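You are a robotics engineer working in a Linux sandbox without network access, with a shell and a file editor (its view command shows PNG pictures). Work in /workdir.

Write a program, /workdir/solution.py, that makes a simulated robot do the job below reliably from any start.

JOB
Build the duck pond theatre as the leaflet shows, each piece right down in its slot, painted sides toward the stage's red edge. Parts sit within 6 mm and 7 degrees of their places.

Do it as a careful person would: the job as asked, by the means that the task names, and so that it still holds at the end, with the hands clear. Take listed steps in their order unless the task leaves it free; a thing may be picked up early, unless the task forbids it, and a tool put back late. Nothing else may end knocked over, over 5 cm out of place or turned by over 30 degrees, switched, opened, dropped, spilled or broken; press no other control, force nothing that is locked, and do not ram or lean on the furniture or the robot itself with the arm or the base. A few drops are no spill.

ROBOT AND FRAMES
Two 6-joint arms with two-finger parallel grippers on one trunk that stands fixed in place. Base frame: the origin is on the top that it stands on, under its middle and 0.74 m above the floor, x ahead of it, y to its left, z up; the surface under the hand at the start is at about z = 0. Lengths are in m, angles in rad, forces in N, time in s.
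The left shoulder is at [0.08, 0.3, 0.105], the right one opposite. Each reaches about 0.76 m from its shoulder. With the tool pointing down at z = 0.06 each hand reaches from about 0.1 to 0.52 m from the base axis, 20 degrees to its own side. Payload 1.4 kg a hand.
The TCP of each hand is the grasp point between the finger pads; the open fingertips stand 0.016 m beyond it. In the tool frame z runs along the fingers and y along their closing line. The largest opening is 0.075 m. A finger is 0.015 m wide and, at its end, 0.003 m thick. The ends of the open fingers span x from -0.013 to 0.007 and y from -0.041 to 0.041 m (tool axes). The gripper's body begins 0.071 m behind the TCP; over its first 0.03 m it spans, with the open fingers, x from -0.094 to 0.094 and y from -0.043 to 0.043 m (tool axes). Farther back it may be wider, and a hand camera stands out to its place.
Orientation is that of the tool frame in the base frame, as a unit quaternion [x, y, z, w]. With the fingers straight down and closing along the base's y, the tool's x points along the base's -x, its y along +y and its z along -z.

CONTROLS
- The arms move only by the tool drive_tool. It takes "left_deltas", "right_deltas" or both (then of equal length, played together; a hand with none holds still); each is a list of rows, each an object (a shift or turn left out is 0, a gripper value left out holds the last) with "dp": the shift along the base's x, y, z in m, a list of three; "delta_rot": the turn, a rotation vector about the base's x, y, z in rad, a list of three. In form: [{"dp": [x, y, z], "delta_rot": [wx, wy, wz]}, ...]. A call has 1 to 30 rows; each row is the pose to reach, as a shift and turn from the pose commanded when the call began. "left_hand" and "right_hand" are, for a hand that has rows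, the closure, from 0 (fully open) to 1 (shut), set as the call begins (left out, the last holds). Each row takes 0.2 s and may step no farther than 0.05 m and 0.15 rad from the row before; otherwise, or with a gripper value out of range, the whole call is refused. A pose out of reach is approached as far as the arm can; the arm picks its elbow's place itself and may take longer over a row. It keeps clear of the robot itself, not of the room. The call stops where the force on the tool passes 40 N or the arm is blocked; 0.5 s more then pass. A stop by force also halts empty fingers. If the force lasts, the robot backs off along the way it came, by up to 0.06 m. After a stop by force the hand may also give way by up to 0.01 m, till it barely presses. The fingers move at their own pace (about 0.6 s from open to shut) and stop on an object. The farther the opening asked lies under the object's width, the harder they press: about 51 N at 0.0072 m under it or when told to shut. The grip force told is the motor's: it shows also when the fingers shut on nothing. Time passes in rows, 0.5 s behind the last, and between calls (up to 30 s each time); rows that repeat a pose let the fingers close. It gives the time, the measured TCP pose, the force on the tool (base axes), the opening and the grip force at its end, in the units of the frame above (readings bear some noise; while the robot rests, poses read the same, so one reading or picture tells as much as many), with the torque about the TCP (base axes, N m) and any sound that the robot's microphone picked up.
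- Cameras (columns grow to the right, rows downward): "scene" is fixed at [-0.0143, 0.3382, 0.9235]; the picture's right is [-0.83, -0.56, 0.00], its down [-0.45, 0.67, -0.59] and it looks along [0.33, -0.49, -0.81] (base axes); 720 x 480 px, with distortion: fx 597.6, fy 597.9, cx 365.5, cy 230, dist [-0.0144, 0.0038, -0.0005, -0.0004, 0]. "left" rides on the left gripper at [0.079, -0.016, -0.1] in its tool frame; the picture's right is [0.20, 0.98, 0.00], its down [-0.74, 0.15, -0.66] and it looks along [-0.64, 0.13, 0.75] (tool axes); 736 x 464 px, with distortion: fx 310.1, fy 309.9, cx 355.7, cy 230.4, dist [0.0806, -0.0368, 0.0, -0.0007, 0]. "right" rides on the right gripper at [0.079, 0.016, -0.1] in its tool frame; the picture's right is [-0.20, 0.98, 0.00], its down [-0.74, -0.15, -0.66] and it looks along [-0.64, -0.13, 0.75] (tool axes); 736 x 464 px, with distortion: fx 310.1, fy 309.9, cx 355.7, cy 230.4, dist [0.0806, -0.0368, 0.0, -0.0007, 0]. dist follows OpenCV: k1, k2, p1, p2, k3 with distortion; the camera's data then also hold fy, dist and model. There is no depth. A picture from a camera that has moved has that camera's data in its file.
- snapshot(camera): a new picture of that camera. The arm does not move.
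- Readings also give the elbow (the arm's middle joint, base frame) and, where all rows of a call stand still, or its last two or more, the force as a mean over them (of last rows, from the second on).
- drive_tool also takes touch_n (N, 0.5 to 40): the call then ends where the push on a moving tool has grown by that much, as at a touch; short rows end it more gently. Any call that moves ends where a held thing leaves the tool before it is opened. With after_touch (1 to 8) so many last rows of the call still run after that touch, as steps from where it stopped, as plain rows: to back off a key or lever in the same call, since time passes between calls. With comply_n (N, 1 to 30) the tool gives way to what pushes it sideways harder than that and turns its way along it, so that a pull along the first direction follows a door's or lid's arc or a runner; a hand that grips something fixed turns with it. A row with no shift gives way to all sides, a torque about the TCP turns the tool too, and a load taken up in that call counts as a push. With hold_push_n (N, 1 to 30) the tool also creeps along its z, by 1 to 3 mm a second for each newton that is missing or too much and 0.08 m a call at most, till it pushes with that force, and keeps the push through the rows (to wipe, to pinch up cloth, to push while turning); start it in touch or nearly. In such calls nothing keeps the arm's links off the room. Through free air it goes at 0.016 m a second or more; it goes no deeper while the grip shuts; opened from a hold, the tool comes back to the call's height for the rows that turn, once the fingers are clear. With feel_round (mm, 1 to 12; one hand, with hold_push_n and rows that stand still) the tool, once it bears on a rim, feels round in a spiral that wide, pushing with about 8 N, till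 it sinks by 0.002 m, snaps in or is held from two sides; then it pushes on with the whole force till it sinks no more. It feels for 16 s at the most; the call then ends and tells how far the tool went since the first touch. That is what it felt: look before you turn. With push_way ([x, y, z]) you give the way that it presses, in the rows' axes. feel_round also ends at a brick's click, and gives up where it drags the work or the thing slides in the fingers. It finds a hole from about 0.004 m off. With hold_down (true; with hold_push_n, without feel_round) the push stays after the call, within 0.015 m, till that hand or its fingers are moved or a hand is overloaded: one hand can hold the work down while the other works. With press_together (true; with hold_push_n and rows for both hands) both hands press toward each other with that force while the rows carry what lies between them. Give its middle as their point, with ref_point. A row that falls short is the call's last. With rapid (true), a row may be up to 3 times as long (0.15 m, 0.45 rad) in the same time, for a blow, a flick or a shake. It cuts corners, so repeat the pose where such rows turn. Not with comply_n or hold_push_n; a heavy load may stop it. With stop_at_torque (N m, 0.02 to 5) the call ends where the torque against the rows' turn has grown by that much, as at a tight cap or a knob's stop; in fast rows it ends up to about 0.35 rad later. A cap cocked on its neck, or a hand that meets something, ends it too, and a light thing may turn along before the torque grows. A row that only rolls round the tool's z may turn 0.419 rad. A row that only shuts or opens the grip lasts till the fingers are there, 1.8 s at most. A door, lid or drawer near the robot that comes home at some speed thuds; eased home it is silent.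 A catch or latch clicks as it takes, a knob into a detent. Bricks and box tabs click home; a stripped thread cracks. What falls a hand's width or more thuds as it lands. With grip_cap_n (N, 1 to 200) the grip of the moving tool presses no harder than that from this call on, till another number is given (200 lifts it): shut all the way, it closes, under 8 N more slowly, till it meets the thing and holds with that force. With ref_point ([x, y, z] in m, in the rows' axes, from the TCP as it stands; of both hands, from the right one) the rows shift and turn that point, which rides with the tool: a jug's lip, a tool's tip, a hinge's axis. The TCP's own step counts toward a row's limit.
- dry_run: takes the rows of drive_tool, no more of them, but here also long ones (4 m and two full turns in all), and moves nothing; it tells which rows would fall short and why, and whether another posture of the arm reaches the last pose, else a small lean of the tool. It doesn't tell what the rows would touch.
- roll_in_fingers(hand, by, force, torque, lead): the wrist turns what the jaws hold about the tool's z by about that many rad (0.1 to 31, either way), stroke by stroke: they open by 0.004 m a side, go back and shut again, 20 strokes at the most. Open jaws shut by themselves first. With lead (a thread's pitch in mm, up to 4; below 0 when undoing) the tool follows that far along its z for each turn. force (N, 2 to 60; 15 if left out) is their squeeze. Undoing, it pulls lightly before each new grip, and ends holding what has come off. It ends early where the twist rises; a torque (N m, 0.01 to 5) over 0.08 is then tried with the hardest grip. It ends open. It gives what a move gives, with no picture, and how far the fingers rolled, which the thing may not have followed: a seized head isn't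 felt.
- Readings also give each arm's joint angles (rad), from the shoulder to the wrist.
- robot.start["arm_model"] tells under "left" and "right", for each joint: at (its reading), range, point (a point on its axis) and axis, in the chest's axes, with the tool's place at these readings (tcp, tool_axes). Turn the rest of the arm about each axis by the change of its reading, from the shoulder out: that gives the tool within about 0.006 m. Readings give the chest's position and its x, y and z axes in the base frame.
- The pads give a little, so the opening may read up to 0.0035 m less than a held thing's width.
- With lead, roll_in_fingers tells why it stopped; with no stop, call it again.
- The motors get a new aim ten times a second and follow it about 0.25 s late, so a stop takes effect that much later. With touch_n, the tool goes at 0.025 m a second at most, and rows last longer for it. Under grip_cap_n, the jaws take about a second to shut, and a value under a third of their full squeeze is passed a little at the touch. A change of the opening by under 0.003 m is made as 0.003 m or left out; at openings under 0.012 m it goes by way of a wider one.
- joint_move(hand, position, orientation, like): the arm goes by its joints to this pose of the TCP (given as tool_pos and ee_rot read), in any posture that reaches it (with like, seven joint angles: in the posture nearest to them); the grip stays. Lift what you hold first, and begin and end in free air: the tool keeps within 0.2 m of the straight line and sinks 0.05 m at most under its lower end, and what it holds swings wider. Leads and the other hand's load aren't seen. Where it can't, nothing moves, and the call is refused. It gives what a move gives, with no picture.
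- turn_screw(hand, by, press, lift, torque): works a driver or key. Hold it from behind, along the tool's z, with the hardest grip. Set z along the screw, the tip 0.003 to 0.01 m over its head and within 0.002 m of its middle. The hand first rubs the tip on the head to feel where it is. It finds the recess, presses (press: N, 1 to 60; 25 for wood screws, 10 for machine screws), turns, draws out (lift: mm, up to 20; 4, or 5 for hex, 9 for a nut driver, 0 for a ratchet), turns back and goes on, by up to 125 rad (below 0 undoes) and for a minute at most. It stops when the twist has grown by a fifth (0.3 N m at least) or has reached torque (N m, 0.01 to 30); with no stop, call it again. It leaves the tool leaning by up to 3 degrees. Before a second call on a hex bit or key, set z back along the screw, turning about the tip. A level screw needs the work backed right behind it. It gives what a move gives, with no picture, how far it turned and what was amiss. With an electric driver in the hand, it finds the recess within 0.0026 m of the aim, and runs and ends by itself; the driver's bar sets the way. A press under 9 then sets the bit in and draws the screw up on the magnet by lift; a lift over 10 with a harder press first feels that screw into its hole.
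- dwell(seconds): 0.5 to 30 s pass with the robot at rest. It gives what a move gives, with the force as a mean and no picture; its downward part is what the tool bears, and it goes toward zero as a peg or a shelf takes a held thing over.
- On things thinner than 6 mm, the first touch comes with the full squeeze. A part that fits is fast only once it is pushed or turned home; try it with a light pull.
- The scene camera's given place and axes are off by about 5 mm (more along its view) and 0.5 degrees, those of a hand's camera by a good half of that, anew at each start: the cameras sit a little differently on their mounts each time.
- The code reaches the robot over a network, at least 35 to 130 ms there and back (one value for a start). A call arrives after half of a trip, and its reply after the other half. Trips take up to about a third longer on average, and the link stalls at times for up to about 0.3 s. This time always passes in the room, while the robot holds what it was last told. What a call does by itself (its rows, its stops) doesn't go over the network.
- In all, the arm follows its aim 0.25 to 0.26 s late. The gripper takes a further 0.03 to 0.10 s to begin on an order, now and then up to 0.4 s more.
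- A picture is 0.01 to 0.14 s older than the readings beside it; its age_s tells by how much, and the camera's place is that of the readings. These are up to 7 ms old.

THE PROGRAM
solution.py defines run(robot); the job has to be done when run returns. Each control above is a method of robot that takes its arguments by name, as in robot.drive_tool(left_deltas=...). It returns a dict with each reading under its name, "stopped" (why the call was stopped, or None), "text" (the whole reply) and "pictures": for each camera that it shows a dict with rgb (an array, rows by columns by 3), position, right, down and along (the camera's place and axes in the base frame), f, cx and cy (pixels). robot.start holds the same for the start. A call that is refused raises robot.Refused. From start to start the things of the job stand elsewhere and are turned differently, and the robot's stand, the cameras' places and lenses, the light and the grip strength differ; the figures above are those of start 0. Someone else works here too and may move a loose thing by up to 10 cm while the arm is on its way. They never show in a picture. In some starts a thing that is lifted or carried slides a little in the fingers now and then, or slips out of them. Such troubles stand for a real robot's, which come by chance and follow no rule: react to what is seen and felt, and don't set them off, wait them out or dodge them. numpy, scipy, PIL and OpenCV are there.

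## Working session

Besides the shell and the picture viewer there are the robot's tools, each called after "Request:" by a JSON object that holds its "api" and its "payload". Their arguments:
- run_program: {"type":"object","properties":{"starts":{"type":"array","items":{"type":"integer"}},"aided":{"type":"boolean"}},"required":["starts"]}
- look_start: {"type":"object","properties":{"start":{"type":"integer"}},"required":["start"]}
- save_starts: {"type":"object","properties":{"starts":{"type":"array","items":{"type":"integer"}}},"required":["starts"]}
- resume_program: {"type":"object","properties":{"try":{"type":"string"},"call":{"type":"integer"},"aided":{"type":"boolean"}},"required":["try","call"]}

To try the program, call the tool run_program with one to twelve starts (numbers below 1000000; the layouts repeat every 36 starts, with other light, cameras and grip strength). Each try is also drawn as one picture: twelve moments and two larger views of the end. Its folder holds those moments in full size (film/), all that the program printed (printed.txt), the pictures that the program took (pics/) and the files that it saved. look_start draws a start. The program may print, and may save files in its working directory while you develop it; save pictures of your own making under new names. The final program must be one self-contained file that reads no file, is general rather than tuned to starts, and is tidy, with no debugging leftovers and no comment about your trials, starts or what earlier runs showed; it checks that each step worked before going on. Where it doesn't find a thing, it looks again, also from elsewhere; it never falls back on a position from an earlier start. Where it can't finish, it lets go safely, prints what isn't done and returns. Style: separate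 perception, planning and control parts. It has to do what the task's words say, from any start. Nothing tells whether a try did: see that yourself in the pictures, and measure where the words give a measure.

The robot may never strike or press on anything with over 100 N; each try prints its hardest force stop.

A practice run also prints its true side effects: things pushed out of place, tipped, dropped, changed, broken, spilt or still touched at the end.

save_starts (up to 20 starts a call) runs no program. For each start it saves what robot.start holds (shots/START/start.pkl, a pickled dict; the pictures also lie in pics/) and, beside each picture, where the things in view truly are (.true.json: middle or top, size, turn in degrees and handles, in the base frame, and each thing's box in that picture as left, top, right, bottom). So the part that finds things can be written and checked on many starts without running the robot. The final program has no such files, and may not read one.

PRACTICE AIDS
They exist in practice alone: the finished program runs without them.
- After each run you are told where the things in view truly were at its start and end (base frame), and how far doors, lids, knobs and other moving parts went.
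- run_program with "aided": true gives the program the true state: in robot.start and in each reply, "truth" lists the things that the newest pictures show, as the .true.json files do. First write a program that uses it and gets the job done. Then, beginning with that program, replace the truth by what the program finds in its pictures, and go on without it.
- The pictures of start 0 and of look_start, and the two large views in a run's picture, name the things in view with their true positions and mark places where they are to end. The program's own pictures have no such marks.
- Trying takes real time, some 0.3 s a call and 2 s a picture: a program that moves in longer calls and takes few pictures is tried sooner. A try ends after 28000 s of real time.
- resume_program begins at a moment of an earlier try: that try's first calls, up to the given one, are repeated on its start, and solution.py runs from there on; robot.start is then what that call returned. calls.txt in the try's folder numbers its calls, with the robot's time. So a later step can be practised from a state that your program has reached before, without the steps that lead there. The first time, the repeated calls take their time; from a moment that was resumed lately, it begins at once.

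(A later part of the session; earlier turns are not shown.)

```bash
cd /workdir; wc -l src/*.py; cat src/p0_head.py src/p1_geometry.py src/p2_kit.py
```

```text
    15 src/p0_head.py
   255 src/p1_geometry.py
   160 src/p2_kit.py
   128 src/p3_robot.py
   268 src/p4_edges.py
   133 src/p5_belief.py
   223 src/p6_eyes.py
   352 src/p7_plan.py
   164 src/p8_control.py
   286 src/p9_job.py
  1984 total
"""Builds the duck pond theatre with two arms, guided by the hand cameras.

Parts: geometry, the kit's model, the robot's model, perception, planning, control, the job.
Lengths are in metres unless a table says millimetres; poses are 4 x 4 matrices.
"""
import itertools

import cv2
import numpy as np
from scipy.linalg import block_diag
from scipy.ndimage import minimum_filter1d
from scipy.spatial.transform import Rotation

MM = 0.001
HANDS = ("left", "right")
# ======================================================================================
# Geometry
# ======================================================================================


def turn(vector):
    return cv2.Rodrigues(np.asarray(vector, float))[0]


def turn_vector(matrix):
    m = matrix
    sines = np.array([m[2, 1] - m[1, 2], m[0, 2] - m[2, 0], m[1, 0] - m[0, 1]]) / 2
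    sine, cosine = np.linalg.norm(sines), (m[0, 0] + m[1, 1] + m[2, 2] - 1) / 2
    if cosine < -0.9:
        return Rotation.from_matrix(m[:3, :3]).as_rotvec()
    return sines * (np.arctan2(sine, cosine) / sine if sine > 1e-12 else 1)


def about(axis, angle):
    """Rotations about one of the three axes, for one angle or an array of them."""
    matrix = np.zeros(np.shape(angle) + (3, 3))
    i, j = (axis + 1) % 3, (axis + 2) % 3
    matrix[..., axis, axis] = 1
    matrix[..., i, i] = matrix[..., j, j] = np.cos(angle)
    matrix[..., j, i] = np.sin(angle)
    matrix[..., i, j] = -matrix[..., j, i]
    return matrix


def pose(position=(0, 0, 0), rotation=np.eye(3)):
    matrix = np.zeros(np.broadcast_shapes(np.shape(position)[:-1], np.shape(rotation)[:-2]) + (4, 4))
    matrix[..., :3, :3], matrix[..., :3, 3], matrix[..., 3, 3] = rotation, position, 1
    return matrix


def inverse(frame):
    back = np.swapaxes(frame[..., :3, :3], -1, -2)
    return pose(-(back @ frame[..., :3, 3:])[..., 0], back)


def carry(frame, points):
    """The points of a frame (or of each of a stack of frames) in outer axes."""
    shift = frame[..., None, :3, 3] if frame.ndim > 2 else frame[:3, 3]
    return np.asarray(points, float) @ np.swapaxes(frame[..., :3, :3], -1, -2) + shift


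def nudged(frame, step):
    """The frame shifted by step[:3] and turned about its own origin by step[3:], in outer axes."""
    return pose(frame[:3, 3] + step[:3], turn(step[3:6]) @ frame[:3, :3])


def shifted(frame, shift):
    return pose(frame[..., :3, 3] + shift, frame[..., :3, :3])


def difference(frame, reference):
    """The step that nudges reference into frame."""
    return np.r_[frame[:3, 3] - reference[:3, 3], turn_vector(frame[:3, :3] @ reference[:3, :3].T)]


def swung(covariance, arm):
    """The covariance of a frame's step, given that of a pivot from which it lies at this offset."""
    lever = np.eye(6)
    lever[:3, 3:] = np.cross(arm, np.eye(3))
    return lever @ covariance @ lever.T


def spread(*deviations):
    return np.diag(np.square(np.hstack(deviations).astype(float)))


def unit(v):
    return v / np.maximum(np.linalg.norm(v, axis=-1, keepdims=True), 1e-12)


def rectangle(u0, u1, v0, v1):
    return [(u0, v0), (u1, v0), (u1, v1), (u0, v1)]


def ellipse(u, v, width, height=None):
    height = height or width
    angles = np.linspace(0, 2 * np.pi, int(10 * np.sqrt(max(width, height))), endpoint=False)
    return np.c_[u + width * np.cos(angles), v + height * np.sin(angles)]


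def star(u, v, outer, inner, tips, first):
    angles = np.radians(first) + np.arange(2 * tips) * np.pi / tips
    return np.tile([outer, inner], tips)[:, None] * np.c_[np.cos(angles), np.sin(angles)] + (u, v)


def merged(outlines, within=rectangle(-150, 150, 0, 150)):
    """The outline of several overlapping ones, cut to a rectangle."""
    fine = 16
    low = np.maximum(np.vstack(outlines).min(0), np.min(within, 0))
    high = np.minimum(np.vstack(outlines).max(0), np.max(within, 0))
    image = np.zeros(np.rint((high - low) * fine).astype(int)[::-1] + 1, np.uint8)
    for outline in outlines:
        cv2.fillPoly(image, [np.rint((np.array(outline) - low) * fine).astype(np.int32)], 1)
    contour = max(cv2.findContours(image, cv2.RETR_EXTERNAL, cv2.CHAIN_APPROX_SIMPLE)[0], key=cv2.contourArea)
    return cv2.approxPolyDP(contour, 0.1 * fine, True)[:, 0] / fine + low


def sampled(lines, spacing):
    """Points along straight lines, the lines' directions, and the normals of the two facets that meet in a line
    which shows only as a silhouette."""
    points, directions, facets = [], [], []
    for a, b, *normals in lines:
        count = max(1, int(np.linalg.norm(b - a) / spacing))
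        points.append(a + (b - a) * ((np.arange(count) + 0.5) / count)[:, None])
        directions.append(np.tile(unit(b - a), (count, 1)))
        facets.append(np.tile(normals or np.zeros((2, 3)), (count, 1, 1)))
    return np.vstack(points), np.vstack(directions), np.vstack(facets)


def lit(normals, up):
    """The share of a colour that faces show, in light from above."""
    return (0.68 + 0.32 * (normals @ up))[:, None]


class Wedge:
    """A solid of one colour between two level rectangles, each given as z, x from and to, y from and to (mm)."""

    def __init__(self, first, second, colour):
        self.corners = np.array([[(x, y, z) for x, y in rectangle(*box)] for z, *box in (first, second)]) * MM
        a, b = self.corners
        normals = unit(np.r_[np.cross(np.roll(a, -1, 0) - a, b - a), [(0, 0, 1), (0, 0, 1)]])
        anchors = np.r_[a, a[:1], b[:1]]
        self.normals = normals * np.sign((normals * (anchors - self.corners.mean((0, 1)))).sum(1))[:, None]
        self.levels = (self.normals * anchors).sum(1)
        self.colour = np.array(colour, float)

    def distance(self, points):
        return (points @ self.normals.T - self.levels).max(-1)

    def cast(self, origin, rays, shrink, up):
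        slopes = rays @ self.normals.T
        steps = (self.levels - shrink - self.normals @ origin) / np.where(np.abs(slopes) < 1e-9, 1e-9, slopes)
        entries = np.where(slopes <= -1e-9, steps, 0)
        hit = np.flatnonzero(entries.max(1) < np.where(slopes > -1e-9, steps, np.inf).min(1))
        return hit, entries[hit].max(1), self.colour * lit(self.normals[entries[hit].argmax(1)], up)

    def edges(self, spacing):
        a, b = self.corners
        return sampled([*zip(a, np.roll(a, 1, 0)), *zip(b, np.roll(b, 1, 0)), *zip(a, b)], spacing)


class Prism:
    """An outline (mm) drawn out along one axis, with paint on one of its two faces.

    Upright prisms have their outline in y and z and their paint toward -x; flat ones have it in x and y
    and their paint on top. A decal is an outline with a colour.
    """
    CELL = 0.25 * MM
    BORDER = 40

    def __init__(self, outline, depth, paint, side, back=None, decals=(), flat=False):
        self.outline = np.array(outline, float) * MM
        if cv2.contourArea(np.float32(outline), True) < 0:
            self.outline = self.outline[::-1]
        ways = unit(np.roll(self.outline, -1, 0) - self.outline)
        self.normals = np.c_[ways[:, 1], -ways[:, 0], np.zeros(len(ways))]
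        self.axes = [0, 1, 2] if flat else [1, 2, 0]
        self.low = np.r_[self.outline.min(0), depth[0] * MM]
        self.high = np.r_[self.outline.max(0), depth[1] * MM]
        self.flat = flat
        self.is_box = len(outline) == 4
        self.decals = [np.array(shape, float) * MM for shape, _ in decals]
        self.colours = np.array([side, side if back is None else back, paint] + [c for _, c in decals], float)
        self.cell = max(self.CELL, (self.high - self.low)[:2].max() / 1100)
        self.corner = self.low[:2] - self.BORDER * self.cell
        size = np.ceil((self.high[:2] - self.corner) / self.cell).astype(int) + self.BORDER
        inside = self._filled(np.zeros(size[::-1], np.uint8), self.outline, 1)
        self.field = self.cell * (cv2.distanceTransform(1 - inside, cv2.DIST_L2, 5)
                                  - cv2.distanceTransform(inside, cv2.DIST_L2, 5) + inside)
        self.painting = np.full(size[::-1], 2, np.uint8)
        for index, shape in enumerate(self.decals):
            self._filled(self.painting, shape, 3 + index)

    def _filled(self, image, shape, value):
        return cv2.fillPoly(image, [np.round((shape - self.corner) / self.cell * 16).astype(np.int32)], value, shift=4)

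    def _cells(self, points):
        cells = np.rint((points[..., :2] - self.corner) / self.cell).astype(int)
        return np.clip(cells[..., 1], 0, self.field.shape[0] - 1), np.clip(cells[..., 0], 0, self.field.shape[1] - 1)

    def _outer(self, local):
        points = np.empty_like(local)
        points[..., self.axes] = local
        return points

    def distance(self, points):
        local = points[..., self.axes]
        beyond = np.maximum(self.low - local, local - self.high)
        across = np.hypot(np.maximum(beyond[..., 0], 0), np.maximum(beyond[..., 1], 0))
        across = np.where(across > 0, across, beyond[..., :2].max(-1))
        if not self.is_box:
            across = np.maximum(across, self.field[self._cells(local)])
        along = beyond[..., 2]
        return np.hypot(np.maximum(across, 0), np.maximum(along, 0)) + np.minimum(np.maximum(across, along), 0)

    def cast(self, origin, rays, shrink, up):
        """Which rays hit, how far out, and the colour there."""
        origin, rays = origin[self.axes], rays[:, self.axes]
        rays = np.where(np.abs(rays) < 1e-9, 1e-9, rays)
        first, second = (self.low + shrink - origin) / rays, (self.high - shrink - origin) / rays
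        entries = np.minimum(first, second)
        hit = np.flatnonzero(np.maximum(entries.max(1), 0) < np.maximum(first, second).min(1))
        if len(hit) == 0:
            return hit, np.zeros(0), np.zeros((0, 3))
        rays, enter, leave = rays[hit], entries[hit, 2], np.maximum(first, second)[hit, 2]
        face = (enter > 0) & (self.field[self._cells(origin + enter[:, None] * rays)] <= -shrink)
        face &= entries[hit].argmax(1) == 2
        corners = self.outline - shrink * unit(self.normals + np.roll(self.normals, 1, 0))[:, :2] - origin[:2]
        sides = rays[:, :2] @ (corners[:, ::-1] * (1, -1)).T
        slopes = rays @ self.normals.T
        steps = (corners * self.normals[:, :2]).sum(1) / np.minimum(slopes, -1e-9)
        crossing = (sides * np.roll(sides, -1, 1) <= 0) & (slopes < 0) & (steps > 0)
        steps = np.where(crossing & (steps >= enter[:, None] - 1e-4) & (steps <= leave[:, None]), steps, np.inf)
        near = np.where(face, enter, steps.min(1))
        kept = np.isfinite(near)
        face, rays, near, facet = face[kept], rays[kept], near[kept], steps[kept].argmin(1)
        painted = face & ((rays[:, 2] < 0) == self.flat)
        colours = self.colours[np.where(painted, self.painting[self._cells(origin + near[:, None] * rays)], face.astype(int))]
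        return hit[kept], near, colours * np.where(face[:, None] | self.flat, 1, lit(self.normals[facet], up[self.axes]))

    def edges(self, spacing):
        """Points on the edges and the decals' borders."""
        front = self.high[2] if self.flat else self.low[2]
        loops = [(self.outline, self.low[2]), (self.outline, self.high[2])] + [(d, front) for d in self.decals]
        lines = [(np.r_[a, w], np.r_[b, w]) for loop, w in loops for a, b in zip(loop, np.roll(loop, -1, 0))]
        across = [(np.r_[corner, self.low[2]], np.r_[corner, self.high[2]]) + ((a, b) if a @ b > 0.8 else ())
                  for corner, a, b in zip(self.outline, self.normals, np.roll(self.normals, 1, 0))]
        parts = zip(sampled(lines, spacing), sampled(across, spacing if self.flat else spacing / 2))
        return [self._outer(np.vstack(part)) for part in parts]


class Shape:
    """A rigid thing made of prisms and wedges. Its handle is the prism by whose faces it is pinched."""
    SPACING = 1.5 * MM

    def __init__(self, solids, handle=None):
        self.solids, self.handle = solids, handle or solids[0]
        self.points, self.directions, self.facets = map(np.vstack, zip(*(solid.edges(self.SPACING) for solid in solids)))
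        self.rank = (np.arange(len(self.points)) * 0.6180339887) % 1
        self.low, self.high = self.points.min(0), self.points.max(0)

    def distance(self, points):
        return np.min([solid.distance(points) for solid in self.solids], axis=0)


class Body:
    """A shape at a pose in the board's frame."""

    def __init__(self, shape, frame):
        self.shape, self.pose = shape, frame
# ======================================================================================
# The kit. All in mm. The board's frame: origin on the table under the stage's middle, x toward the back.
# A piece's frame: origin where its shoulder meets the middle of its tab, painted face toward -x.
# ======================================================================================

TABLE, WALL, DARK = (225, 195, 135), (225, 215, 195), (70, 70, 66)
MAT, WOOD, WOOD_SIDE = (85, 128, 115), (232, 208, 150), (135, 118, 80)
WHITE, HOLE, CARD_EDGE, CARD_BACK = (235, 235, 225), (70, 62, 48), (205, 205, 195), (120, 118, 105)
GRASS, POND, BANK, RED, YELLOW = (170, 225, 110), (155, 215, 250), (220, 160, 100), (175, 50, 45), (215, 170, 30)
BROWN, ORANGE = (110, 72, 42), (228, 112, 38)
MAT_TOP, RACK_TOP, STAGE_TOP, TAB_DEPTH = 9, 24, 29, 13
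SLOT_WIDTH, SLOT_PLAY, PILLAR_HEIGHT = 4.4, 0.026, 128


def tab(length, root=0, end=-TAB_DEPTH):
    half, knee = length / 2, end + 3 * np.sign(root - end)
    full, tip = (-2, 2, -half, half), (-0.7, 0.7, 1.3 - half, half - 1.3)
    return [Wedge((root, *full), (knee, *full), CARD_EDGE), Wedge((knee, *full), (end, *tip), CARD_EDGE)]


def card(outline, paint, decals, tab_length):
    return Shape([Prism(outline, (-2, 2), paint, CARD_EDGE, CARD_BACK, decals)] + tab(tab_length))


def sky_shape():
    outline = [(105, 0), (105, 140), (-42, 140), (-42, 132), (-62, 132), (-62, 140), (-105, 140), (-105, 0)]
    cloud = merged([ellipse(0, 20, 22, 7.5), ellipse(6, 26, 10, 8), ellipse(-8, 25, 8.5, 6)]) - (0, 20)
    return card(outline, (150, 205, 235), [(cloud + (57, 112), WHITE), (cloud + (1, 96), WHITE)], 100)


def hill_shape():
    light, dark, frame = ellipse(49.5, 0, 89.5, 76), ellipse(-50, 0, 94, 58), rectangle(-103, 103, 0, 90)
    dots = [(ellipse(y, z, 2), WHITE) for y, z in ((48, 62), (30, 58), (12, 50), (2, 38), (-14, 42), (-32, 47))]
    return card(merged([light, dark], frame), (120, 185, 80), [(merged([dark], frame), (85, 155, 65))] + dots, 76)


def tree_shape(crown_colour, dot_colour):
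    trunk = [(17.4, 0), (7, 13), (6, 62), (-6, 62), (-7, 13), (-17.4, 0)]
    crown = [ellipse(14.5, 70, 17.2), ellipse(-14.5, 70, 17.2), ellipse(0, 88, 21.8)]
    dots = [(ellipse(y, z, 2.7), dot_colour) for y, z in ((9, 98), (-8, 96), (6, 84), (18, 70), (-2, 68), (-17, 73))]
    return card(merged([trunk] + crown), BROWN, [(merged(crown), crown_colour)] + dots, 28)


def wave_shape(crests, height, paint, tab_length):
    top = np.c_[11.0 * np.arange(-crests + 1, crests), height - 5 * (np.arange(2 * crests - 1) % 2)]
    foam = np.r_[top - (0, 4.8), top[::-1] - (0, 7.0)]
    return card(np.r_[top, [(top[-1, 0], 0), (top[0, 0], 0)]], paint, [(foam, (190, 210, 215))], tab_length)


def duck_shape(scale, tab_length):
    head, beak = ellipse(13.5, 41.9, 14.2), ellipse(29, 40.5, 9.2, 3.9)
    outline = merged([ellipse(-0.9, 14.3, 27.7, 18.5), head, beak, [(-18.7, 27), (-34, 37), (-27.7, 13), (-18.7, 13)]])
    decals = [(merged([beak], rectangle(27.2, 45, 0, 60)), ORANGE), (ellipse(-5.2, 16, 14.7, 8.2), (180, 125, 20)),
              (ellipse(16.6, 45.3, 5.1), WHITE), (ellipse(17.9, 45, 2.6), DARK)]
    return card(outline * scale, YELLOW, [(shape * scale, colour) for shape, colour in decals], tab_length)


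def reed_shape():
    heads = [ellipse(10, 35, 4.1, 9), ellipse(-10, 35, 4.1, 9), ellipse(0, 49, 4.1, 9)]
    stalks = [[(12.8, 0), (14.6, 25.8), (-14.6, 25.8), (-12.8, 0)], rectangle(-3.2, 3.2, 20, 44), rectangle(8, 12, 20, 30),
              rectangle(-12, -8, 20, 30)]
    return card(merged(stalks + heads), (62, 130, 58), [(head, BROWN) for head in heads], 13)


def sun_shape():
    """Its origin is where its hook rests on an edge. It is pinched by its face and its hook."""
    disc = Prism(star(0, 0, 21, 17.2, 12, 15), (-5.4, -2.4), ORANGE, CARD_EDGE, CARD_BACK, [(ellipse(0, 0, 14.6), (240, 200, 25))])
    hook = [Wedge((0, -2.4, 5.4, -9, 9), (12, -2.4, 5.4, -9, 9), CARD_EDGE),
            Wedge((0, 2.4, 5.4, -9, 9), (-12.5, 2.4, 5.4, -9, 9), CARD_EDGE),
            Wedge((-12.5, 2.4, 5.4, -9, 9), (-15.5, 3.4, 4.4, -9, 9), CARD_EDGE)]
    return Shape([disc] + hook, Prism(rectangle(-9, 9, -12.5, 12), (-5.4, 5.4), ORANGE, CARD_EDGE))


def pillar_shape():
    bands = [(rectangle(-18, 18, 0, 5), YELLOW), (rectangle(-18, 18, 44, 50), YELLOW)]
    shaft = Prism(rectangle(-18, 18, 0, PILLAR_HEIGHT), (-5, 5), RED, CARD_EDGE, CARD_BACK, bands)
    return Shape([shaft] + tab(22) + tab(22, PILLAR_HEIGHT, PILLAR_HEIGHT + 10))


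def arch_shape():
    """Its origin is the middle of its underside."""
    y = np.linspace(-128, 128, 25)
    outline = np.r_[np.c_[y, 39.3 - 13 * (y / 128) ** 2], [(128, 0), (-128, 0)]]
    stars = [(star(y, 18.7, r, 0.45 * r, 5, 90), YELLOW) for y, r in ((0, 11), (45, 9), (-45, 9), (90, 7), (-90, 7))]
    return Shape([Prism(outline, (-6.5, 6.5), RED, CARD_EDGE, CARD_BACK, [(rectangle(-128, 128, 0, 4), YELLOW)] + stars)])


class Part:
    """A part of the kit: its place in the racks, its seat in the theatre, and half the span of its tabs.

    A gate is a height over the seat at which it may catch, with the offset in x at which it passes best.
    It goes in leaning forward by so many rad, and so many more for each mm of height, to spare the wrist or a neighbour.
    """

    def __init__(self, name, shape, rack, seat, span, gates=((TAB_DEPTH, 0),), rests_on=(), lean=(0, 0)):
        self.name, self.shape, self.rests_on, self.lean = name, shape, rests_on, lean
        self.rack, self.seat = pose(np.r_[rack, RACK_TOP][:3] * MM), pose(np.r_[seat, STAGE_TOP][:3] * MM)
        self.span, self.gates = span * MM, np.array(gates) * MM

    def way_in(self, height, offset=0.0):
        """Its pose at this height on the way in, in the frame of its seat."""
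        lean = self.lean[0] + self.lean[1] * np.clip(height / MM, 0, 30)
        return pose(rotation=about(1, -lean)) @ pose((offset, 0, height))


def kit_list():
    """In the leaflet's order."""
    duckling, reed, pillar = duck_shape(0.583, 18), reed_shape(), pillar_shape()
    return [
        Part("sky", sky_shape(), (182, 267), (82, 0), 50),
        Part("sun", sun_shape(), (-81, 267, 59), (82, -52, STAGE_TOP + 132), 9,
             gates=((23, -1.8), (15.5, 0.3), (8, -0.2)), rests_on=["sky"], lean=(0.04, 0.005)),
        Part("hill", hill_shape(), (182, -267), (54, 0), 38, lean=(0.02, 0)),
        Part("apple tree", tree_shape((50, 125, 58), (190, 55, 45)), (112, 322), (26, 66), 14),
        Part("cherry tree", tree_shape((215, 150, 175), WHITE), (112, 212), (26, -66), 14),
        Part("long wave", wave_shape(9, 30, (45, 88, 145), 58), (112, -267), (-2, 0), 29),
        Part("mother duck", duck_shape(1, 30), (42, 318.7), (-30, 42), 15),
        Part("first duckling", duckling, (42, 204.4), (-30, -16), 9),
        Part("second duckling", duckling, (42, -205.6), (-30, -60), 9),
        Part("left reed", reed, (42, -275), (-58, 76), 6.5),
        Part("right reed", reed, (42, -340), (-58, -76), 6.5),
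        Part("short wave", wave_shape(6, 17, (48, 130, 130), 44), (-23, 267), (-58, 0), 22),
        Part("left pillar", pillar, (-23, -222), (-84, 108), 11),
        Part("right pillar", pillar, (-23, -312), (-84, -108), 11),
        Part("arch", arch_shape(), (162, 0, MAT_TOP), (-84, 0, STAGE_TOP + PILLAR_HEIGHT), 108,
             gates=((10, 0),), rests_on=["left pillar", "right pillar"]),
    ]


def stage_shape(kit):
    slots = [(*part.seat[:2, 3] / MM, 2 * part.span / MM + 1) for part in kit if not part.rests_on]
    decals = [(rectangle(12, 98, -130, 130), GRASS), (rectangle(-98, -70, -130, 130), BANK)]
    for rim, colour in ((1.4, WHITE), (0, HOLE)):
        half = SLOT_WIDTH / 2 + rim
        decals += [(rectangle(x - half, x + half, y - size / 2 - rim, y + size / 2 + rim), colour) for x, y, size in slots]
    return Shape([Prism(rectangle(-98.5, 98, -130, 130), (MAT_TOP, STAGE_TOP), POND, (110, 95, 65), decals=decals, flat=True)])


def board_shape():
    """The mat, the racks and the sun's holder."""
    blocks = [rectangle(x - 11, x + 11, y - 95, y + 95) for x in (182, 112, 42, -23) for y in (267, -267)]
    blocks.append(rectangle(-96, -66, 237, 297))
    holder = Wedge((RACK_TOP, -83, -79, 251, 283), (59, -83, -79, 251, 283), CARD_EDGE)
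    return Shape([Prism(rectangle(-113, 207, -380, 380), (0, MAT_TOP), MAT, (170, 145, 100), flat=True), holder]
                 + [Prism(block, (MAT_TOP, RACK_TOP), WOOD, WOOD_SIDE, flat=True) for block in blocks])


def room_shape():
    """What the arms keep away from besides the kit: the table, the walls, the shelves and the leaflet's reach."""
    blocks = [((-900, 900, -1200, 1200), (-100, 0)), ((440, 700, -1200, 1200), (0, 1000)),
              ((-900, 700, -900, -635), (0, 1000)), ((130, 700, 580, 1500), (0, 1000))]
    leaflet = Wedge((0, 242, 500, -330, 310), (290, 360, 500, -330, 310), WALL)
    return Shape([Wedge((low, *box), (high, *box), WALL) for box, (low, high) in blocks] + [leaflet])


def trunk_shape():
    """The robot's mast, its head and its shoulders, in its base frame."""
    blocks = [((-65, 65, -65, 65), (0, 800)), ((-50, 250, -70, 70), (580, 780))]
    blocks += [((5, 115, y - 55, y + 55), (0, 150)) for y in (300, -300)]
    return Shape([Wedge((low, *box), (high, *box), DARK) for box, (low, high) in blocks])
```

```bash
cd /workdir; cat src/p3_robot.py src/p4_edges.py
```

```text
# ======================================================================================
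# The robot: kinematics and shape
# ======================================================================================

WIDEST_GAP = 0.075
# Sections of a finger in the tool's frame (mm): z, x from and to, inner and outer face beyond half the gap.
FINGER = np.array([(16, -4.4, 6.1, 0, 3), (4, -15.6, 6.1, 0, 5), (-5.7, -23.7, 6.1, 0.3, 6.5),
                   (-49.6, -65.5, 6.6, 3.6, 22.9), (-66, -86, 7, 4, 24)])
FINGER_SHAPES = {side: Shape([Wedge(*np.multiply(pair, (1, 1, 1, side, side)), DARK) for pair in zip(FINGER, FINGER[1:4])])
                 for side in (1, -1)}


def finger_balls():
    """Balls (x, y, z, radius in mm) that fill a finger."""
    balls = []
    for z in (14.5, 10, 4, -3, -11, -21, -33, -46, -58):
        back, front, inner, outer = (np.interp(-z, -FINGER[:, 0], FINGER[:, k]) for k in range(1, 5))
        radius = (outer - inner) / 2
        for x in np.linspace(back + 0.7 * radius, front - 0.7 * radius, int((front - back) / max(1.7 * radius, 5)) + 1):
            balls.append((x, inner + radius, z, radius))
    return np.array(balls)


PAD = np.array([(x, 0, z) for z, back in ((14.5, -5), (10, -9), (5, -14), (0, -17)) for x in np.linspace(back, 5, 4)]) * MM
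PINCH = PAD.mean(0)


class Chain:
    """One arm as built. Joint angles come as arrays of six, or stacks of them."""
    LOW = np.array([-2.583, -1.536, 0.035, -1.536, 0.035, -2.059])
    HIGH = np.array([3.019, 2.059, 3.054, 1.536, 3.107, 2.059])
    SHOULDER, UPPER, FORE, WRIST = 0.02, 0.264, np.array([0.245, 0, 0.06]), 0.074
    TOOL = np.array([0.044, 0, 0.1662])
    FLANGE = about(1, np.pi / 2)
    MASSES = np.array([0.9, 0.9, 0.45, 0.4, 0.7])

    def __init__(self, hand):
        self.side = 1 if hand == "right" else -1
        self.foot = np.array([0.06, -0.3 * self.side, 0.105])
        lens = np.array([79, 16.5 * self.side, -100])
        across, along = unit(np.array([[-0.203 * self.side, 0.979, 0], [-0.643, -0.133 * self.side, 0.754]]))
        self.mount = pose(lens * MM, Rotation.from_matrix(np.c_[across, np.cross(along, across), along]).as_matrix())
        camera = lens + (8, 2 * self.side, -9)
        rigid = [(x, y, -76, 6) for x in np.linspace(-89, 2, 8) for y in (-38, 38)]
        rigid += [(x, y, -76, 6) for x in (-89, 2) for y in (-24, -8, 8, 24)]
        rigid += [(x, y, -85, 14) for x in np.linspace(-80, -7, 4) for y in np.linspace(-29, 29, 4)]
        rigid += [(-44, 0, z, 34) for z in (-115, -140, -165)] + [(-85, 0, -108, 20), (*camera, 20)]
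        rigid += [(*spot, 8) for spot in np.linspace(camera, (-20, 0, -135), 8)[1:-1]]
        finger = finger_balls()
        self.hand = np.vstack([finger, finger * (1, -1, 1, 1), rigid]) * MM
        self.sliding = np.r_[np.ones(len(finger)), -np.ones(len(finger)), np.zeros(len(rigid))]
        self.radii = np.r_[self.hand[:, 3], [0.04] * 2, [0.042] * 7, [0.042] * 6]
        self.berth = self.radii + np.r_[np.where(self.sliding, 0.002, 0.008), [0.015] * 15]

    def frames(self, q):
        """The tool's pose, a point on each joint's axis, and the axes."""
        q = np.moveaxis(np.asarray(q, float), -1, 0)
        turret = about(2, self.side * q[0])
        upper, fore = turret @ about(1, q[1]), turret @ about(1, q[1] + q[2] - np.pi / 2)
        wrist = fore @ about(1, q[3])
        head = wrist @ about(2, self.side * (np.pi / 2 - q[4]))
        tool = head @ about(0, self.side * q[5]) @ self.FLANGE
        links = [0 * turret[..., 0], self.SHOULDER * turret[..., 0], self.UPPER * upper[..., 2], fore @ self.FORE,
                 self.WRIST * wrist[..., 0], 0 * turret[..., 0]]
        points = self.foot + np.cumsum(np.stack(links, -2), -2)
        axes = [self.side * turret[..., 2]] + [turret[..., 1]] * 3 + [-self.side * wrist[..., 2], self.side * head[..., 0]]
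        return pose(points[..., 5, :] + tool @ self.TOOL, tool), points, np.stack(axes, -2)

    def tool(self, q):
        return self.frames(q)[0]

    def rates(self, q):
        """How the tool shifts and turns with each joint."""
        tool, points, axes = self.frames(q)
        return np.r_[np.cross(axes, tool[:3, 3] - points).T, axes.T]

    def solve(self, tool):
        """The joint angles for a pose of the tool; not a number where the arm is too short."""
        wrist = tool[..., :3, 3] - tool[..., :3, :3] @ self.TOOL - self.foot
        yaw = np.arctan2(wrist[..., 1], wrist[..., 0])
        head = about(2, -yaw) @ tool[..., :3, :3] @ self.FLANGE.T
        swing = np.arcsin(np.clip(head[..., 1, 0], -1, 1))
        pitch = np.arctan2(-head[..., 0, 0], -head[..., 2, 0]) + np.pi / 2
        rest = about(2, -swing) @ about(1, -pitch) @ head
        out = np.hypot(wrist[..., 0], wrist[..., 1]) - self.SHOULDER - self.WRIST * np.cos(pitch)
        up = wrist[..., 2] + self.WRIST * np.sin(pitch)
        fore = np.linalg.norm(self.FORE)
        cosine = (out ** 2 + up ** 2 - self.UPPER ** 2 - fore ** 2) / (2 * self.UPPER * fore)
        bend = np.arccos(np.where(np.abs(cosine) < 1, cosine, np.nan))
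        shoulder = np.arctan2(out, up) - np.arctan2(fore * np.sin(bend), self.UPPER + fore * np.cos(bend))
        elbow = bend + np.arctan2(self.FORE[2], self.FORE[0])
        return np.stack([self.side * yaw, shoulder, elbow, pitch - shoulder - elbow + np.pi / 2, np.pi / 2 - self.side * swing,
                         self.side * np.arctan2(rest[..., 2, 1], rest[..., 1, 1])], -1)

    def margin(self, q):
        """How far the joints are from their limits, and the arm from a straight elbow or a wrist over the shoulder."""
        fore = q[..., 1] + q[..., 2]
        out = (self.SHOULDER + self.UPPER * np.sin(q[..., 1]) + self.FORE[0] * np.sin(fore) - self.FORE[2] * np.cos(fore)
               + self.WRIST * np.sin(fore + q[..., 3]))
        least = np.min([np.minimum(q - self.LOW, self.HIGH - q).min(-1), 0.35 * (q[..., 2] - 0.3),
                        0.5 * (np.sin(q[..., 4]) - 0.15), 2 * (out - 0.04)], axis=0)
        return np.nan_to_num(least, nan=-1)

    def load(self, q):
        """The torques of the arm's weight about its joints."""
        tool, points, axes = self.frames(q)
        centres = np.concatenate([(points[..., 1:5, :] + points[..., 2:, :]) / 2, carry(tool, [(-0.04, 0, -0.11)])], -2)
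        carried = np.triu(np.ones((6, 6)))[:, 1:] * self.MASSES * 9.81
        moments = carried @ centres - carried.sum(1)[:, None] * points
        return moments[..., 0] * axes[..., 1] - moments[..., 1] * axes[..., 0]

    def hand_balls(self, gap):
        return self.hand[:, :3] + np.outer(self.sliding, (0, gap / 2, 0))

    def balls(self, q, gap):
        """The centres of balls that fill the hand, the wrist (2), the forearm (7) and the upper arm (6)."""
        tool, points, axes = self.frames(q)
        shoulder, elbow, wrist, head = (points[..., k:k + 1, :] for k in range(1, 5))
        return np.concatenate([carry(tool, self.hand_balls(gap)), head, head - 0.045 * self.side * axes[..., 4:5, :],
                               wrist + (elbow - wrist) * np.linspace(0, 1, 7)[:, None],
                               elbow + (shoulder - elbow) * np.linspace(0, 1, 7)[1:, None]], -2)


CHAINS = {hand: Chain(hand) for hand in HANDS}


def finger_bodies(tool, gap):
    return [Body(FINGER_SHAPES[side], tool @ pose((0, side * gap / 2, 0))) for side in (1, -1)]
# ======================================================================================
# Perception: fitting the model's edges to pictures
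# ======================================================================================


def tones(colours):
    """Colours in a space where shade counts for little and hue for much."""
    logs = np.log(colours + np.float32(25))
    return logs - np.float32(0.25) * (logs[..., :1] + logs[..., 1:2] + logs[..., 2:])


class View:
    """A picture, its lens, the pose of its camera in the board's frame, and how far off the robot covers each pixel."""

    def __init__(self, picture):
        self.image = np.asarray(picture["rgb"], np.float32)
        self.size = np.array(self.image.shape[1::-1])
        self.focal = np.array([picture["f"], picture.get("fy", picture["f"])])
        self.centre = np.array([picture["cx"], picture["cy"]])
        self.lens = np.array(picture.get("dist", np.zeros(5)), float)
        axes = Rotation.from_matrix(np.c_[picture["right"], picture["down"], picture["along"]]).as_matrix()
        self.told = pose(picture["position"], axes)
        self.pose = self.told.copy()
        self.cover = np.full(self.image.shape[:2], np.inf, np.float32)
        self._slopes = {}

    def pixels(self, local):
        x, y = (local[..., :2] / np.maximum(local[..., 2:], 1e-3)).T
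        k1, k2, p1, p2, k3 = self.lens
        r = np.minimum(x * x + y * y, 2.4)
        gain = 1 + r * (k1 + r * (k2 + r * k3))
        bent = np.stack([x * gain + 2 * p1 * x * y + p2 * (r + 2 * x * x),
                         y * gain + 2 * p2 * x * y + p1 * (r + 2 * y * y)]).T
        return bent * self.focal + self.centre

    def project(self, points):
        return self.pixels(carry(inverse(self.pose), points))

    def pixel_rates(self, points):
        """How the points' pixels change as they move, n x 2 x 3."""
        here = self.project(points)
        return np.stack([(self.project(points + step) - here) / 1e-5 for step in np.eye(3) * 1e-5], axis=2)

    def rays(self, pixels):
        matrix = np.array([[self.focal[0], 0, self.centre[0]], [0, self.focal[1], self.centre[1]], [0, 0, 1]])
        flat = cv2.undistortPoints(np.asarray(pixels, float).reshape(-1, 1, 2), matrix, self.lens)[:, 0]
        return unit(np.c_[flat, np.ones(len(flat))]) @ self.pose[:3, :3].T

    def shows(self, points, border=4):
        local = carry(inverse(self.pose), points)
        pixels = self.pixels(local)
        shown = (local[:, 2] > 0.02) & (pixels > border).all(1) & (pixels < self.size - 1 - border).all(1)
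        cells = pixels[shown].astype(int)
        shown[shown] = local[shown, 2] < self.cover[cells[:, 1], cells[:, 0]]
        return shown

    def cover_with(self, centres, radii):
        local = carry(inverse(self.pose), centres)
        for index in np.argsort(-local[:, 2]):
            spot, radius = local[index], radii[index]
            way = unit(spot)
            sideways = unit(np.cross(way, (0.1, 1, 0)))
            rim = spot + 1.1 * radius * ellipse(0, 0, 1) @ np.array([sideways, np.cross(way, sideways)])
            if rim[:, 2].max() > 0.01 and way[2] > 0.15:
                rim[:, 2] = np.maximum(rim[:, 2], 0.01)
                outline = cv2.convexHull(self.pixels(rim).astype(np.int32))
                cv2.fillConvexPoly(self.cover, outline, float(spot[2] - radius))

    def colours(self, pixels):
        grid = np.asarray(pixels, np.float32).reshape(len(pixels), -1, 2)
        found = cv2.remap(self.image, grid[..., 0], grid[..., 1], cv2.INTER_LINEAR, borderMode=cv2.BORDER_REPLICATE)
        return found.reshape(*np.shape(pixels)[:-1], 3)

    def slopes(self, blur):
        """Gradients of the tones along columns and rows, scaled so that a step's peak is its height."""
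        if blur not in self._slopes:
            soft = cv2.GaussianBlur(tones(self.image), (0, 0), blur)
            self._slopes[blur] = np.concatenate(np.gradient(soft, axis=(1, 0)), axis=2) * 2.5 * blur
        return self._slopes[blur]


def trace(origin, rays, bodies, shrink=0.0):
    """The distance to the first body along each ray, and the colour expected there."""
    reach = np.full(len(rays), np.inf)
    colours = np.where(rays[:, 2:] < -0.3, TABLE, WALL).astype(float)
    for body in bodies:
        start, ways = carry(inverse(body.pose), origin), rays @ body.pose[:3, :3]
        middle, radius = (body.shape.low + body.shape.high) / 2, np.linalg.norm(body.shape.high - body.shape.low) / 2
        offset = middle - start
        near = np.flatnonzero(offset @ offset - np.maximum(ways @ offset, 0) ** 2 < (radius + MM) ** 2)
        for solid in body.shape.solids if len(near) else ():
            hit, distance, colour = solid.cast(start, ways[near], shrink, body.pose[2, :3])
            nearer = distance < reach[near[hit]]
            hit = near[hit[nearer]]
            reach[hit], colours[hit] = distance[nearer], colour[nearer]
    return reach, colours


class Edges:
    """The edge points of a body that a view should show, with the step in tone expected across each."""
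    LEAST_STEP = 0.12

    def __init__(self, view, body, scene, pitch=4.0):
        self.view, self.body = view, body
        shape, eye = body.shape, view.pose[:3, 3]
        points = carry(body.pose, shape.points)
        facing = np.einsum("nfc,nc->nf", shape.facets, shape.points - carry(inverse(body.pose), eye))
        chosen = np.flatnonzero(view.shows(points) & (facing[:, 0] * facing[:, 1] <= 0))
        along = view.project(points[chosen] + shape.directions[chosen] @ body.pose[:3, :3].T * shape.SPACING)
        along -= view.project(points[chosen])
        dense = shape.rank[chosen] < np.linalg.norm(along, axis=1) / pitch
        for finger in scene:
            if finger.shape in FINGER_SHAPES.values() and finger is not body:
                dense &= finger.shape.distance(carry(inverse(finger.pose), points[chosen])) > 1.5 * MM
        chosen, along = chosen[dense], unit(along[dense])
        lengths = np.linalg.norm(points[chosen] - eye, axis=1)
        clear = trace(eye, unit(points[chosen] - eye), scene, 0.3 * MM)[0] > lengths - 0.5 * MM
        chosen, along, lengths = chosen[clear], along[clear], lengths[clear]
        normals, steps = np.c_[-along[:, 1], along[:, 0]], np.zeros((len(chosen), 3))
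        if len(chosen):
            pixels = view.project(points[chosen])
            sides = tones(trace(eye, view.rays(np.r_[pixels + 1.3 * normals, pixels - 1.3 * normals]), scene)[1])
            steps = sides[:len(chosen)] - sides[len(chosen):]
        strong = np.linalg.norm(steps, axis=1) > self.LEAST_STEP
        self.index, self.normals = chosen[strong], normals[strong]
        self.heights, self.tints = np.linalg.norm(steps[strong], axis=1), unit(steps[strong])
        self.tolerances = np.hypot(0.9, 0.25 * MM * view.focal[0] / lengths[strong])
        self.found = self.strengths = self.misses = self.light = None

    def __len__(self):
        return len(self.index)

    def points(self):
        return carry(self.body.pose, self.body.shape.points[self.index])

    def search(self, span, most=4):
        """Finds the likeliest real edges along each point's normal, within span pixels."""
        offsets = np.arange(-span - 1, span + 1.01, 0.5)
        pixels = self.view.project(self.points())
        line = pixels[:, None] + offsets[:, None] * self.normals[:, None]
        along = np.c_[self.normals[:, 1], -self.normals[:, 0]][:, None]
        profile = sum(self.view.colours(line + side * along) for side in (-1, 0, 1)) / 3
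        self.light = np.clip((profile[:, np.abs(offsets) <= 1.5].max((1, 2)) - 40) / 50, 0, 1)
        plain, steps = (p[:, 3:] + p[:, 2:-1] - p[:, 1:-2] - p[:, :-3] for p in (profile, tones(profile)))
        sizes = np.linalg.norm(steps, axis=2)
        matching = np.einsum("nkc,nc->nk", steps, self.tints) / (sizes + 1e-6)
        plain = np.linalg.norm(plain - 0.5 * plain.mean(2, keepdims=True), axis=2)
        response = np.where(matching > 0.3, np.sqrt(np.abs(matching)) * plain, 0)
        before, here, after = response[:, :-2], response[:, 1:-1], response[:, 2:]
        peak = (here >= before) & (here > after) & (before > 0) & (after > 0)
        strength = np.clip((sizes[:, 1:-1] - 0.02) / (0.3 * self.heights[:, None] + 0.03), 0, 1)
        strength *= peak * np.clip(1.4 * matching[:, 1:-1], 0, 1)
        places = offsets[2:-3] + 0.25 + 0.25 * (before - after) / np.minimum(before - 2 * here + after, -1e-6)
        best = np.argsort(-strength + 0.01 * np.abs(offsets[2:-3]), axis=1)[:, :most]
        self.strengths = np.take_along_axis(strength, best, 1)
        places = np.where(self.strengths > 0, np.take_along_axis(places, best, 1), 0)
        self.found = places + (pixels * self.normals).sum(1)[:, None]

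    def weigh(self, width):
        """Each point's distance to its best edge at this width of doubt, and its weight."""
        gaps = self.found - (self.view.project(self.points()) * self.normals).sum(1)[:, None]
        weights = self.strengths / (1 + (gaps / width) ** 2) ** 2
        best = weights.argmax(1)[:, None]
        gaps, strengths = np.take_along_axis(gaps, best, 1)[:, 0], np.take_along_axis(self.strengths, best, 1)[:, 0]
        self.misses = np.where(strengths > 0.2, np.abs(gaps) / self.tolerances, np.inf)
        return gaps, weights.max(1)


class Fit:
    """Moves the loose cameras and bodies, within their joint covariance, till the model's edges meet the pictures'."""
    NOISE = 0.9

    def __init__(self, views, targets, scene, loose, covariance):
        self.views, self.targets, self.scene, self.loose = views, targets, scene, loose
        self.start = [thing.pose.copy() for thing in loose]
        values, vectors = np.linalg.eigh(covariance)
        kept = values > 1e-14
        self.root = vectors[:, kept] * np.sqrt(values[kept])
        self.state = np.zeros(kept.sum())
        self.information = np.eye(kept.sum())
        self.sets = []

    def _place(self, state):
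        self.state = state
        for thing, start, step in zip(self.loose, self.start, (self.root @ state).reshape(-1, 6)):
            thing.pose = nudged(start, step)

    def _sample(self, pitch):
        sets = (Edges(view, body, self.scene, pitch) for view in self.views for body in self.targets)
        self.sets = [edges for edges in sets if len(edges)]

    def _rates(self, edges):
        points = edges.points()
        rates = edges.view.pixel_rates(points)
        full = np.zeros((len(points), 2, len(self.root)))
        for place, thing in enumerate(self.loose):
            sign = 1 if thing is edges.body else -1 if thing is edges.view else 0
            if sign:
                arms = (points - thing.pose[:3, 3])[:, None]
                full[:, :, 6 * place:6 * place + 6] = sign * np.concatenate([rates, np.cross(arms, rates)], axis=2)
        return full @ self.root

    def hunt(self, rng, draws=500):
        """A random search that narrows down on the best overlap of the edges, from blurred to sharp."""
        width = np.eye(len(self.state)) * 1.3
        for _ in range(9):
            self._sample(9.0)
            if not self.sets:
                return
            rates = [self._rates(edges) for edges in self.sets]
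            across = np.vstack([np.einsum("nc,ncp->np", e.normals, r) for e, r in zip(self.sets, rates)])
            doubt = np.percentile(np.linalg.norm(across @ width, axis=1), 75)
            if doubt < 1.6:
                return
            blur = min((1.5, 2.5, 4.0, 7.0), key=lambda b: abs(b - 0.35 * doubt))
            for _ in range(2):
                centre = np.zeros(len(self.state)) if _ == 0 else centre
                steps = centre + rng.standard_normal((draws, len(self.state))) @ width.T
                steps[0] = centre
                scores = self._overlap(rates, steps, blur, rng) - 0.002 * np.square(self.state + steps).sum(1)
                best = steps[np.argsort(-scores)[:draws // 25]]
                weights = np.linspace(1, 0.1, len(best)) ** 3
                centre = weights @ best / weights.sum()
                width = np.linalg.cholesky(0.7 * np.cov(best.T).reshape(width.shape) + 0.3 * width @ width.T * 0.6)
            self._place(self.state + centre)

    def _overlap(self, rates, steps, blur, rng):
        total, count = np.zeros(len(steps)), 0
        share = min(1.0, 350 / sum(len(edges) for edges in self.sets))
        for edges, rate in zip(self.sets, rates):
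            some = rng.random(len(edges)) < share
            view = edges.view
            pixels = view.project(edges.points()[some]) + np.einsum("ncp,sp->snc", rate[some], steps)
            cells = np.clip(np.rint(pixels).astype(int), 0, view.size - 1)
            pattern = (edges.normals[some, :, None] * edges.tints[some, None]).reshape(-1, 6)
            slopes = view.slopes(blur)[cells[..., 1], cells[..., 0]]
            match = np.einsum("snk,nk->sn", slopes, pattern)
            match = np.maximum(match, 0) ** 2 / (np.linalg.norm(slopes, axis=2) + 1e-6)
            total += np.tanh(match / (0.4 * edges.heights[some] + 0.04)).sum(1)
            count += some.sum()
        return total / max(count, 1)

    def refine(self, stages=((7, (4.0, 2.5, 1.6)), (3, (1.2, 0.8, 0.8)))):
        for span, widths in stages:
            self._sample(4.0)
            for edges in self.sets:
                edges.search(span)
            across = [np.einsum("nc,ncp->np", edges.normals, self._rates(edges)) for edges in self.sets]
            for width in np.repeat(widths, 2):
                self.information, pull = np.eye(len(self.state)), -self.state
                for edges, rates in zip(self.sets, across):
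                    gaps, weights = edges.weigh(width)
                    weighted = rates.T * weights / max(self.NOISE, width) ** 2
                    self.information = self.information + weighted @ rates
                    pull = pull + weighted @ gaps
                self._place(self.state + np.linalg.solve(self.information, pull))
        for edges in self.sets:
            edges.weigh(1.0)
        return self

    def covariance(self):
        return self.root @ np.linalg.solve(self.information, self.root.T)

    def support(self, body=None):
        """How many edge points should show in fair light, and the share that lie on a real edge."""
        sets = [edges for edges in self.sets if body in (None, edges.body)]
        count = sum(edges.light.sum() for edges in sets)
        return count, float(sum(edges.light[edges.misses < 1].sum() for edges in sets) / max(count, 1))
```

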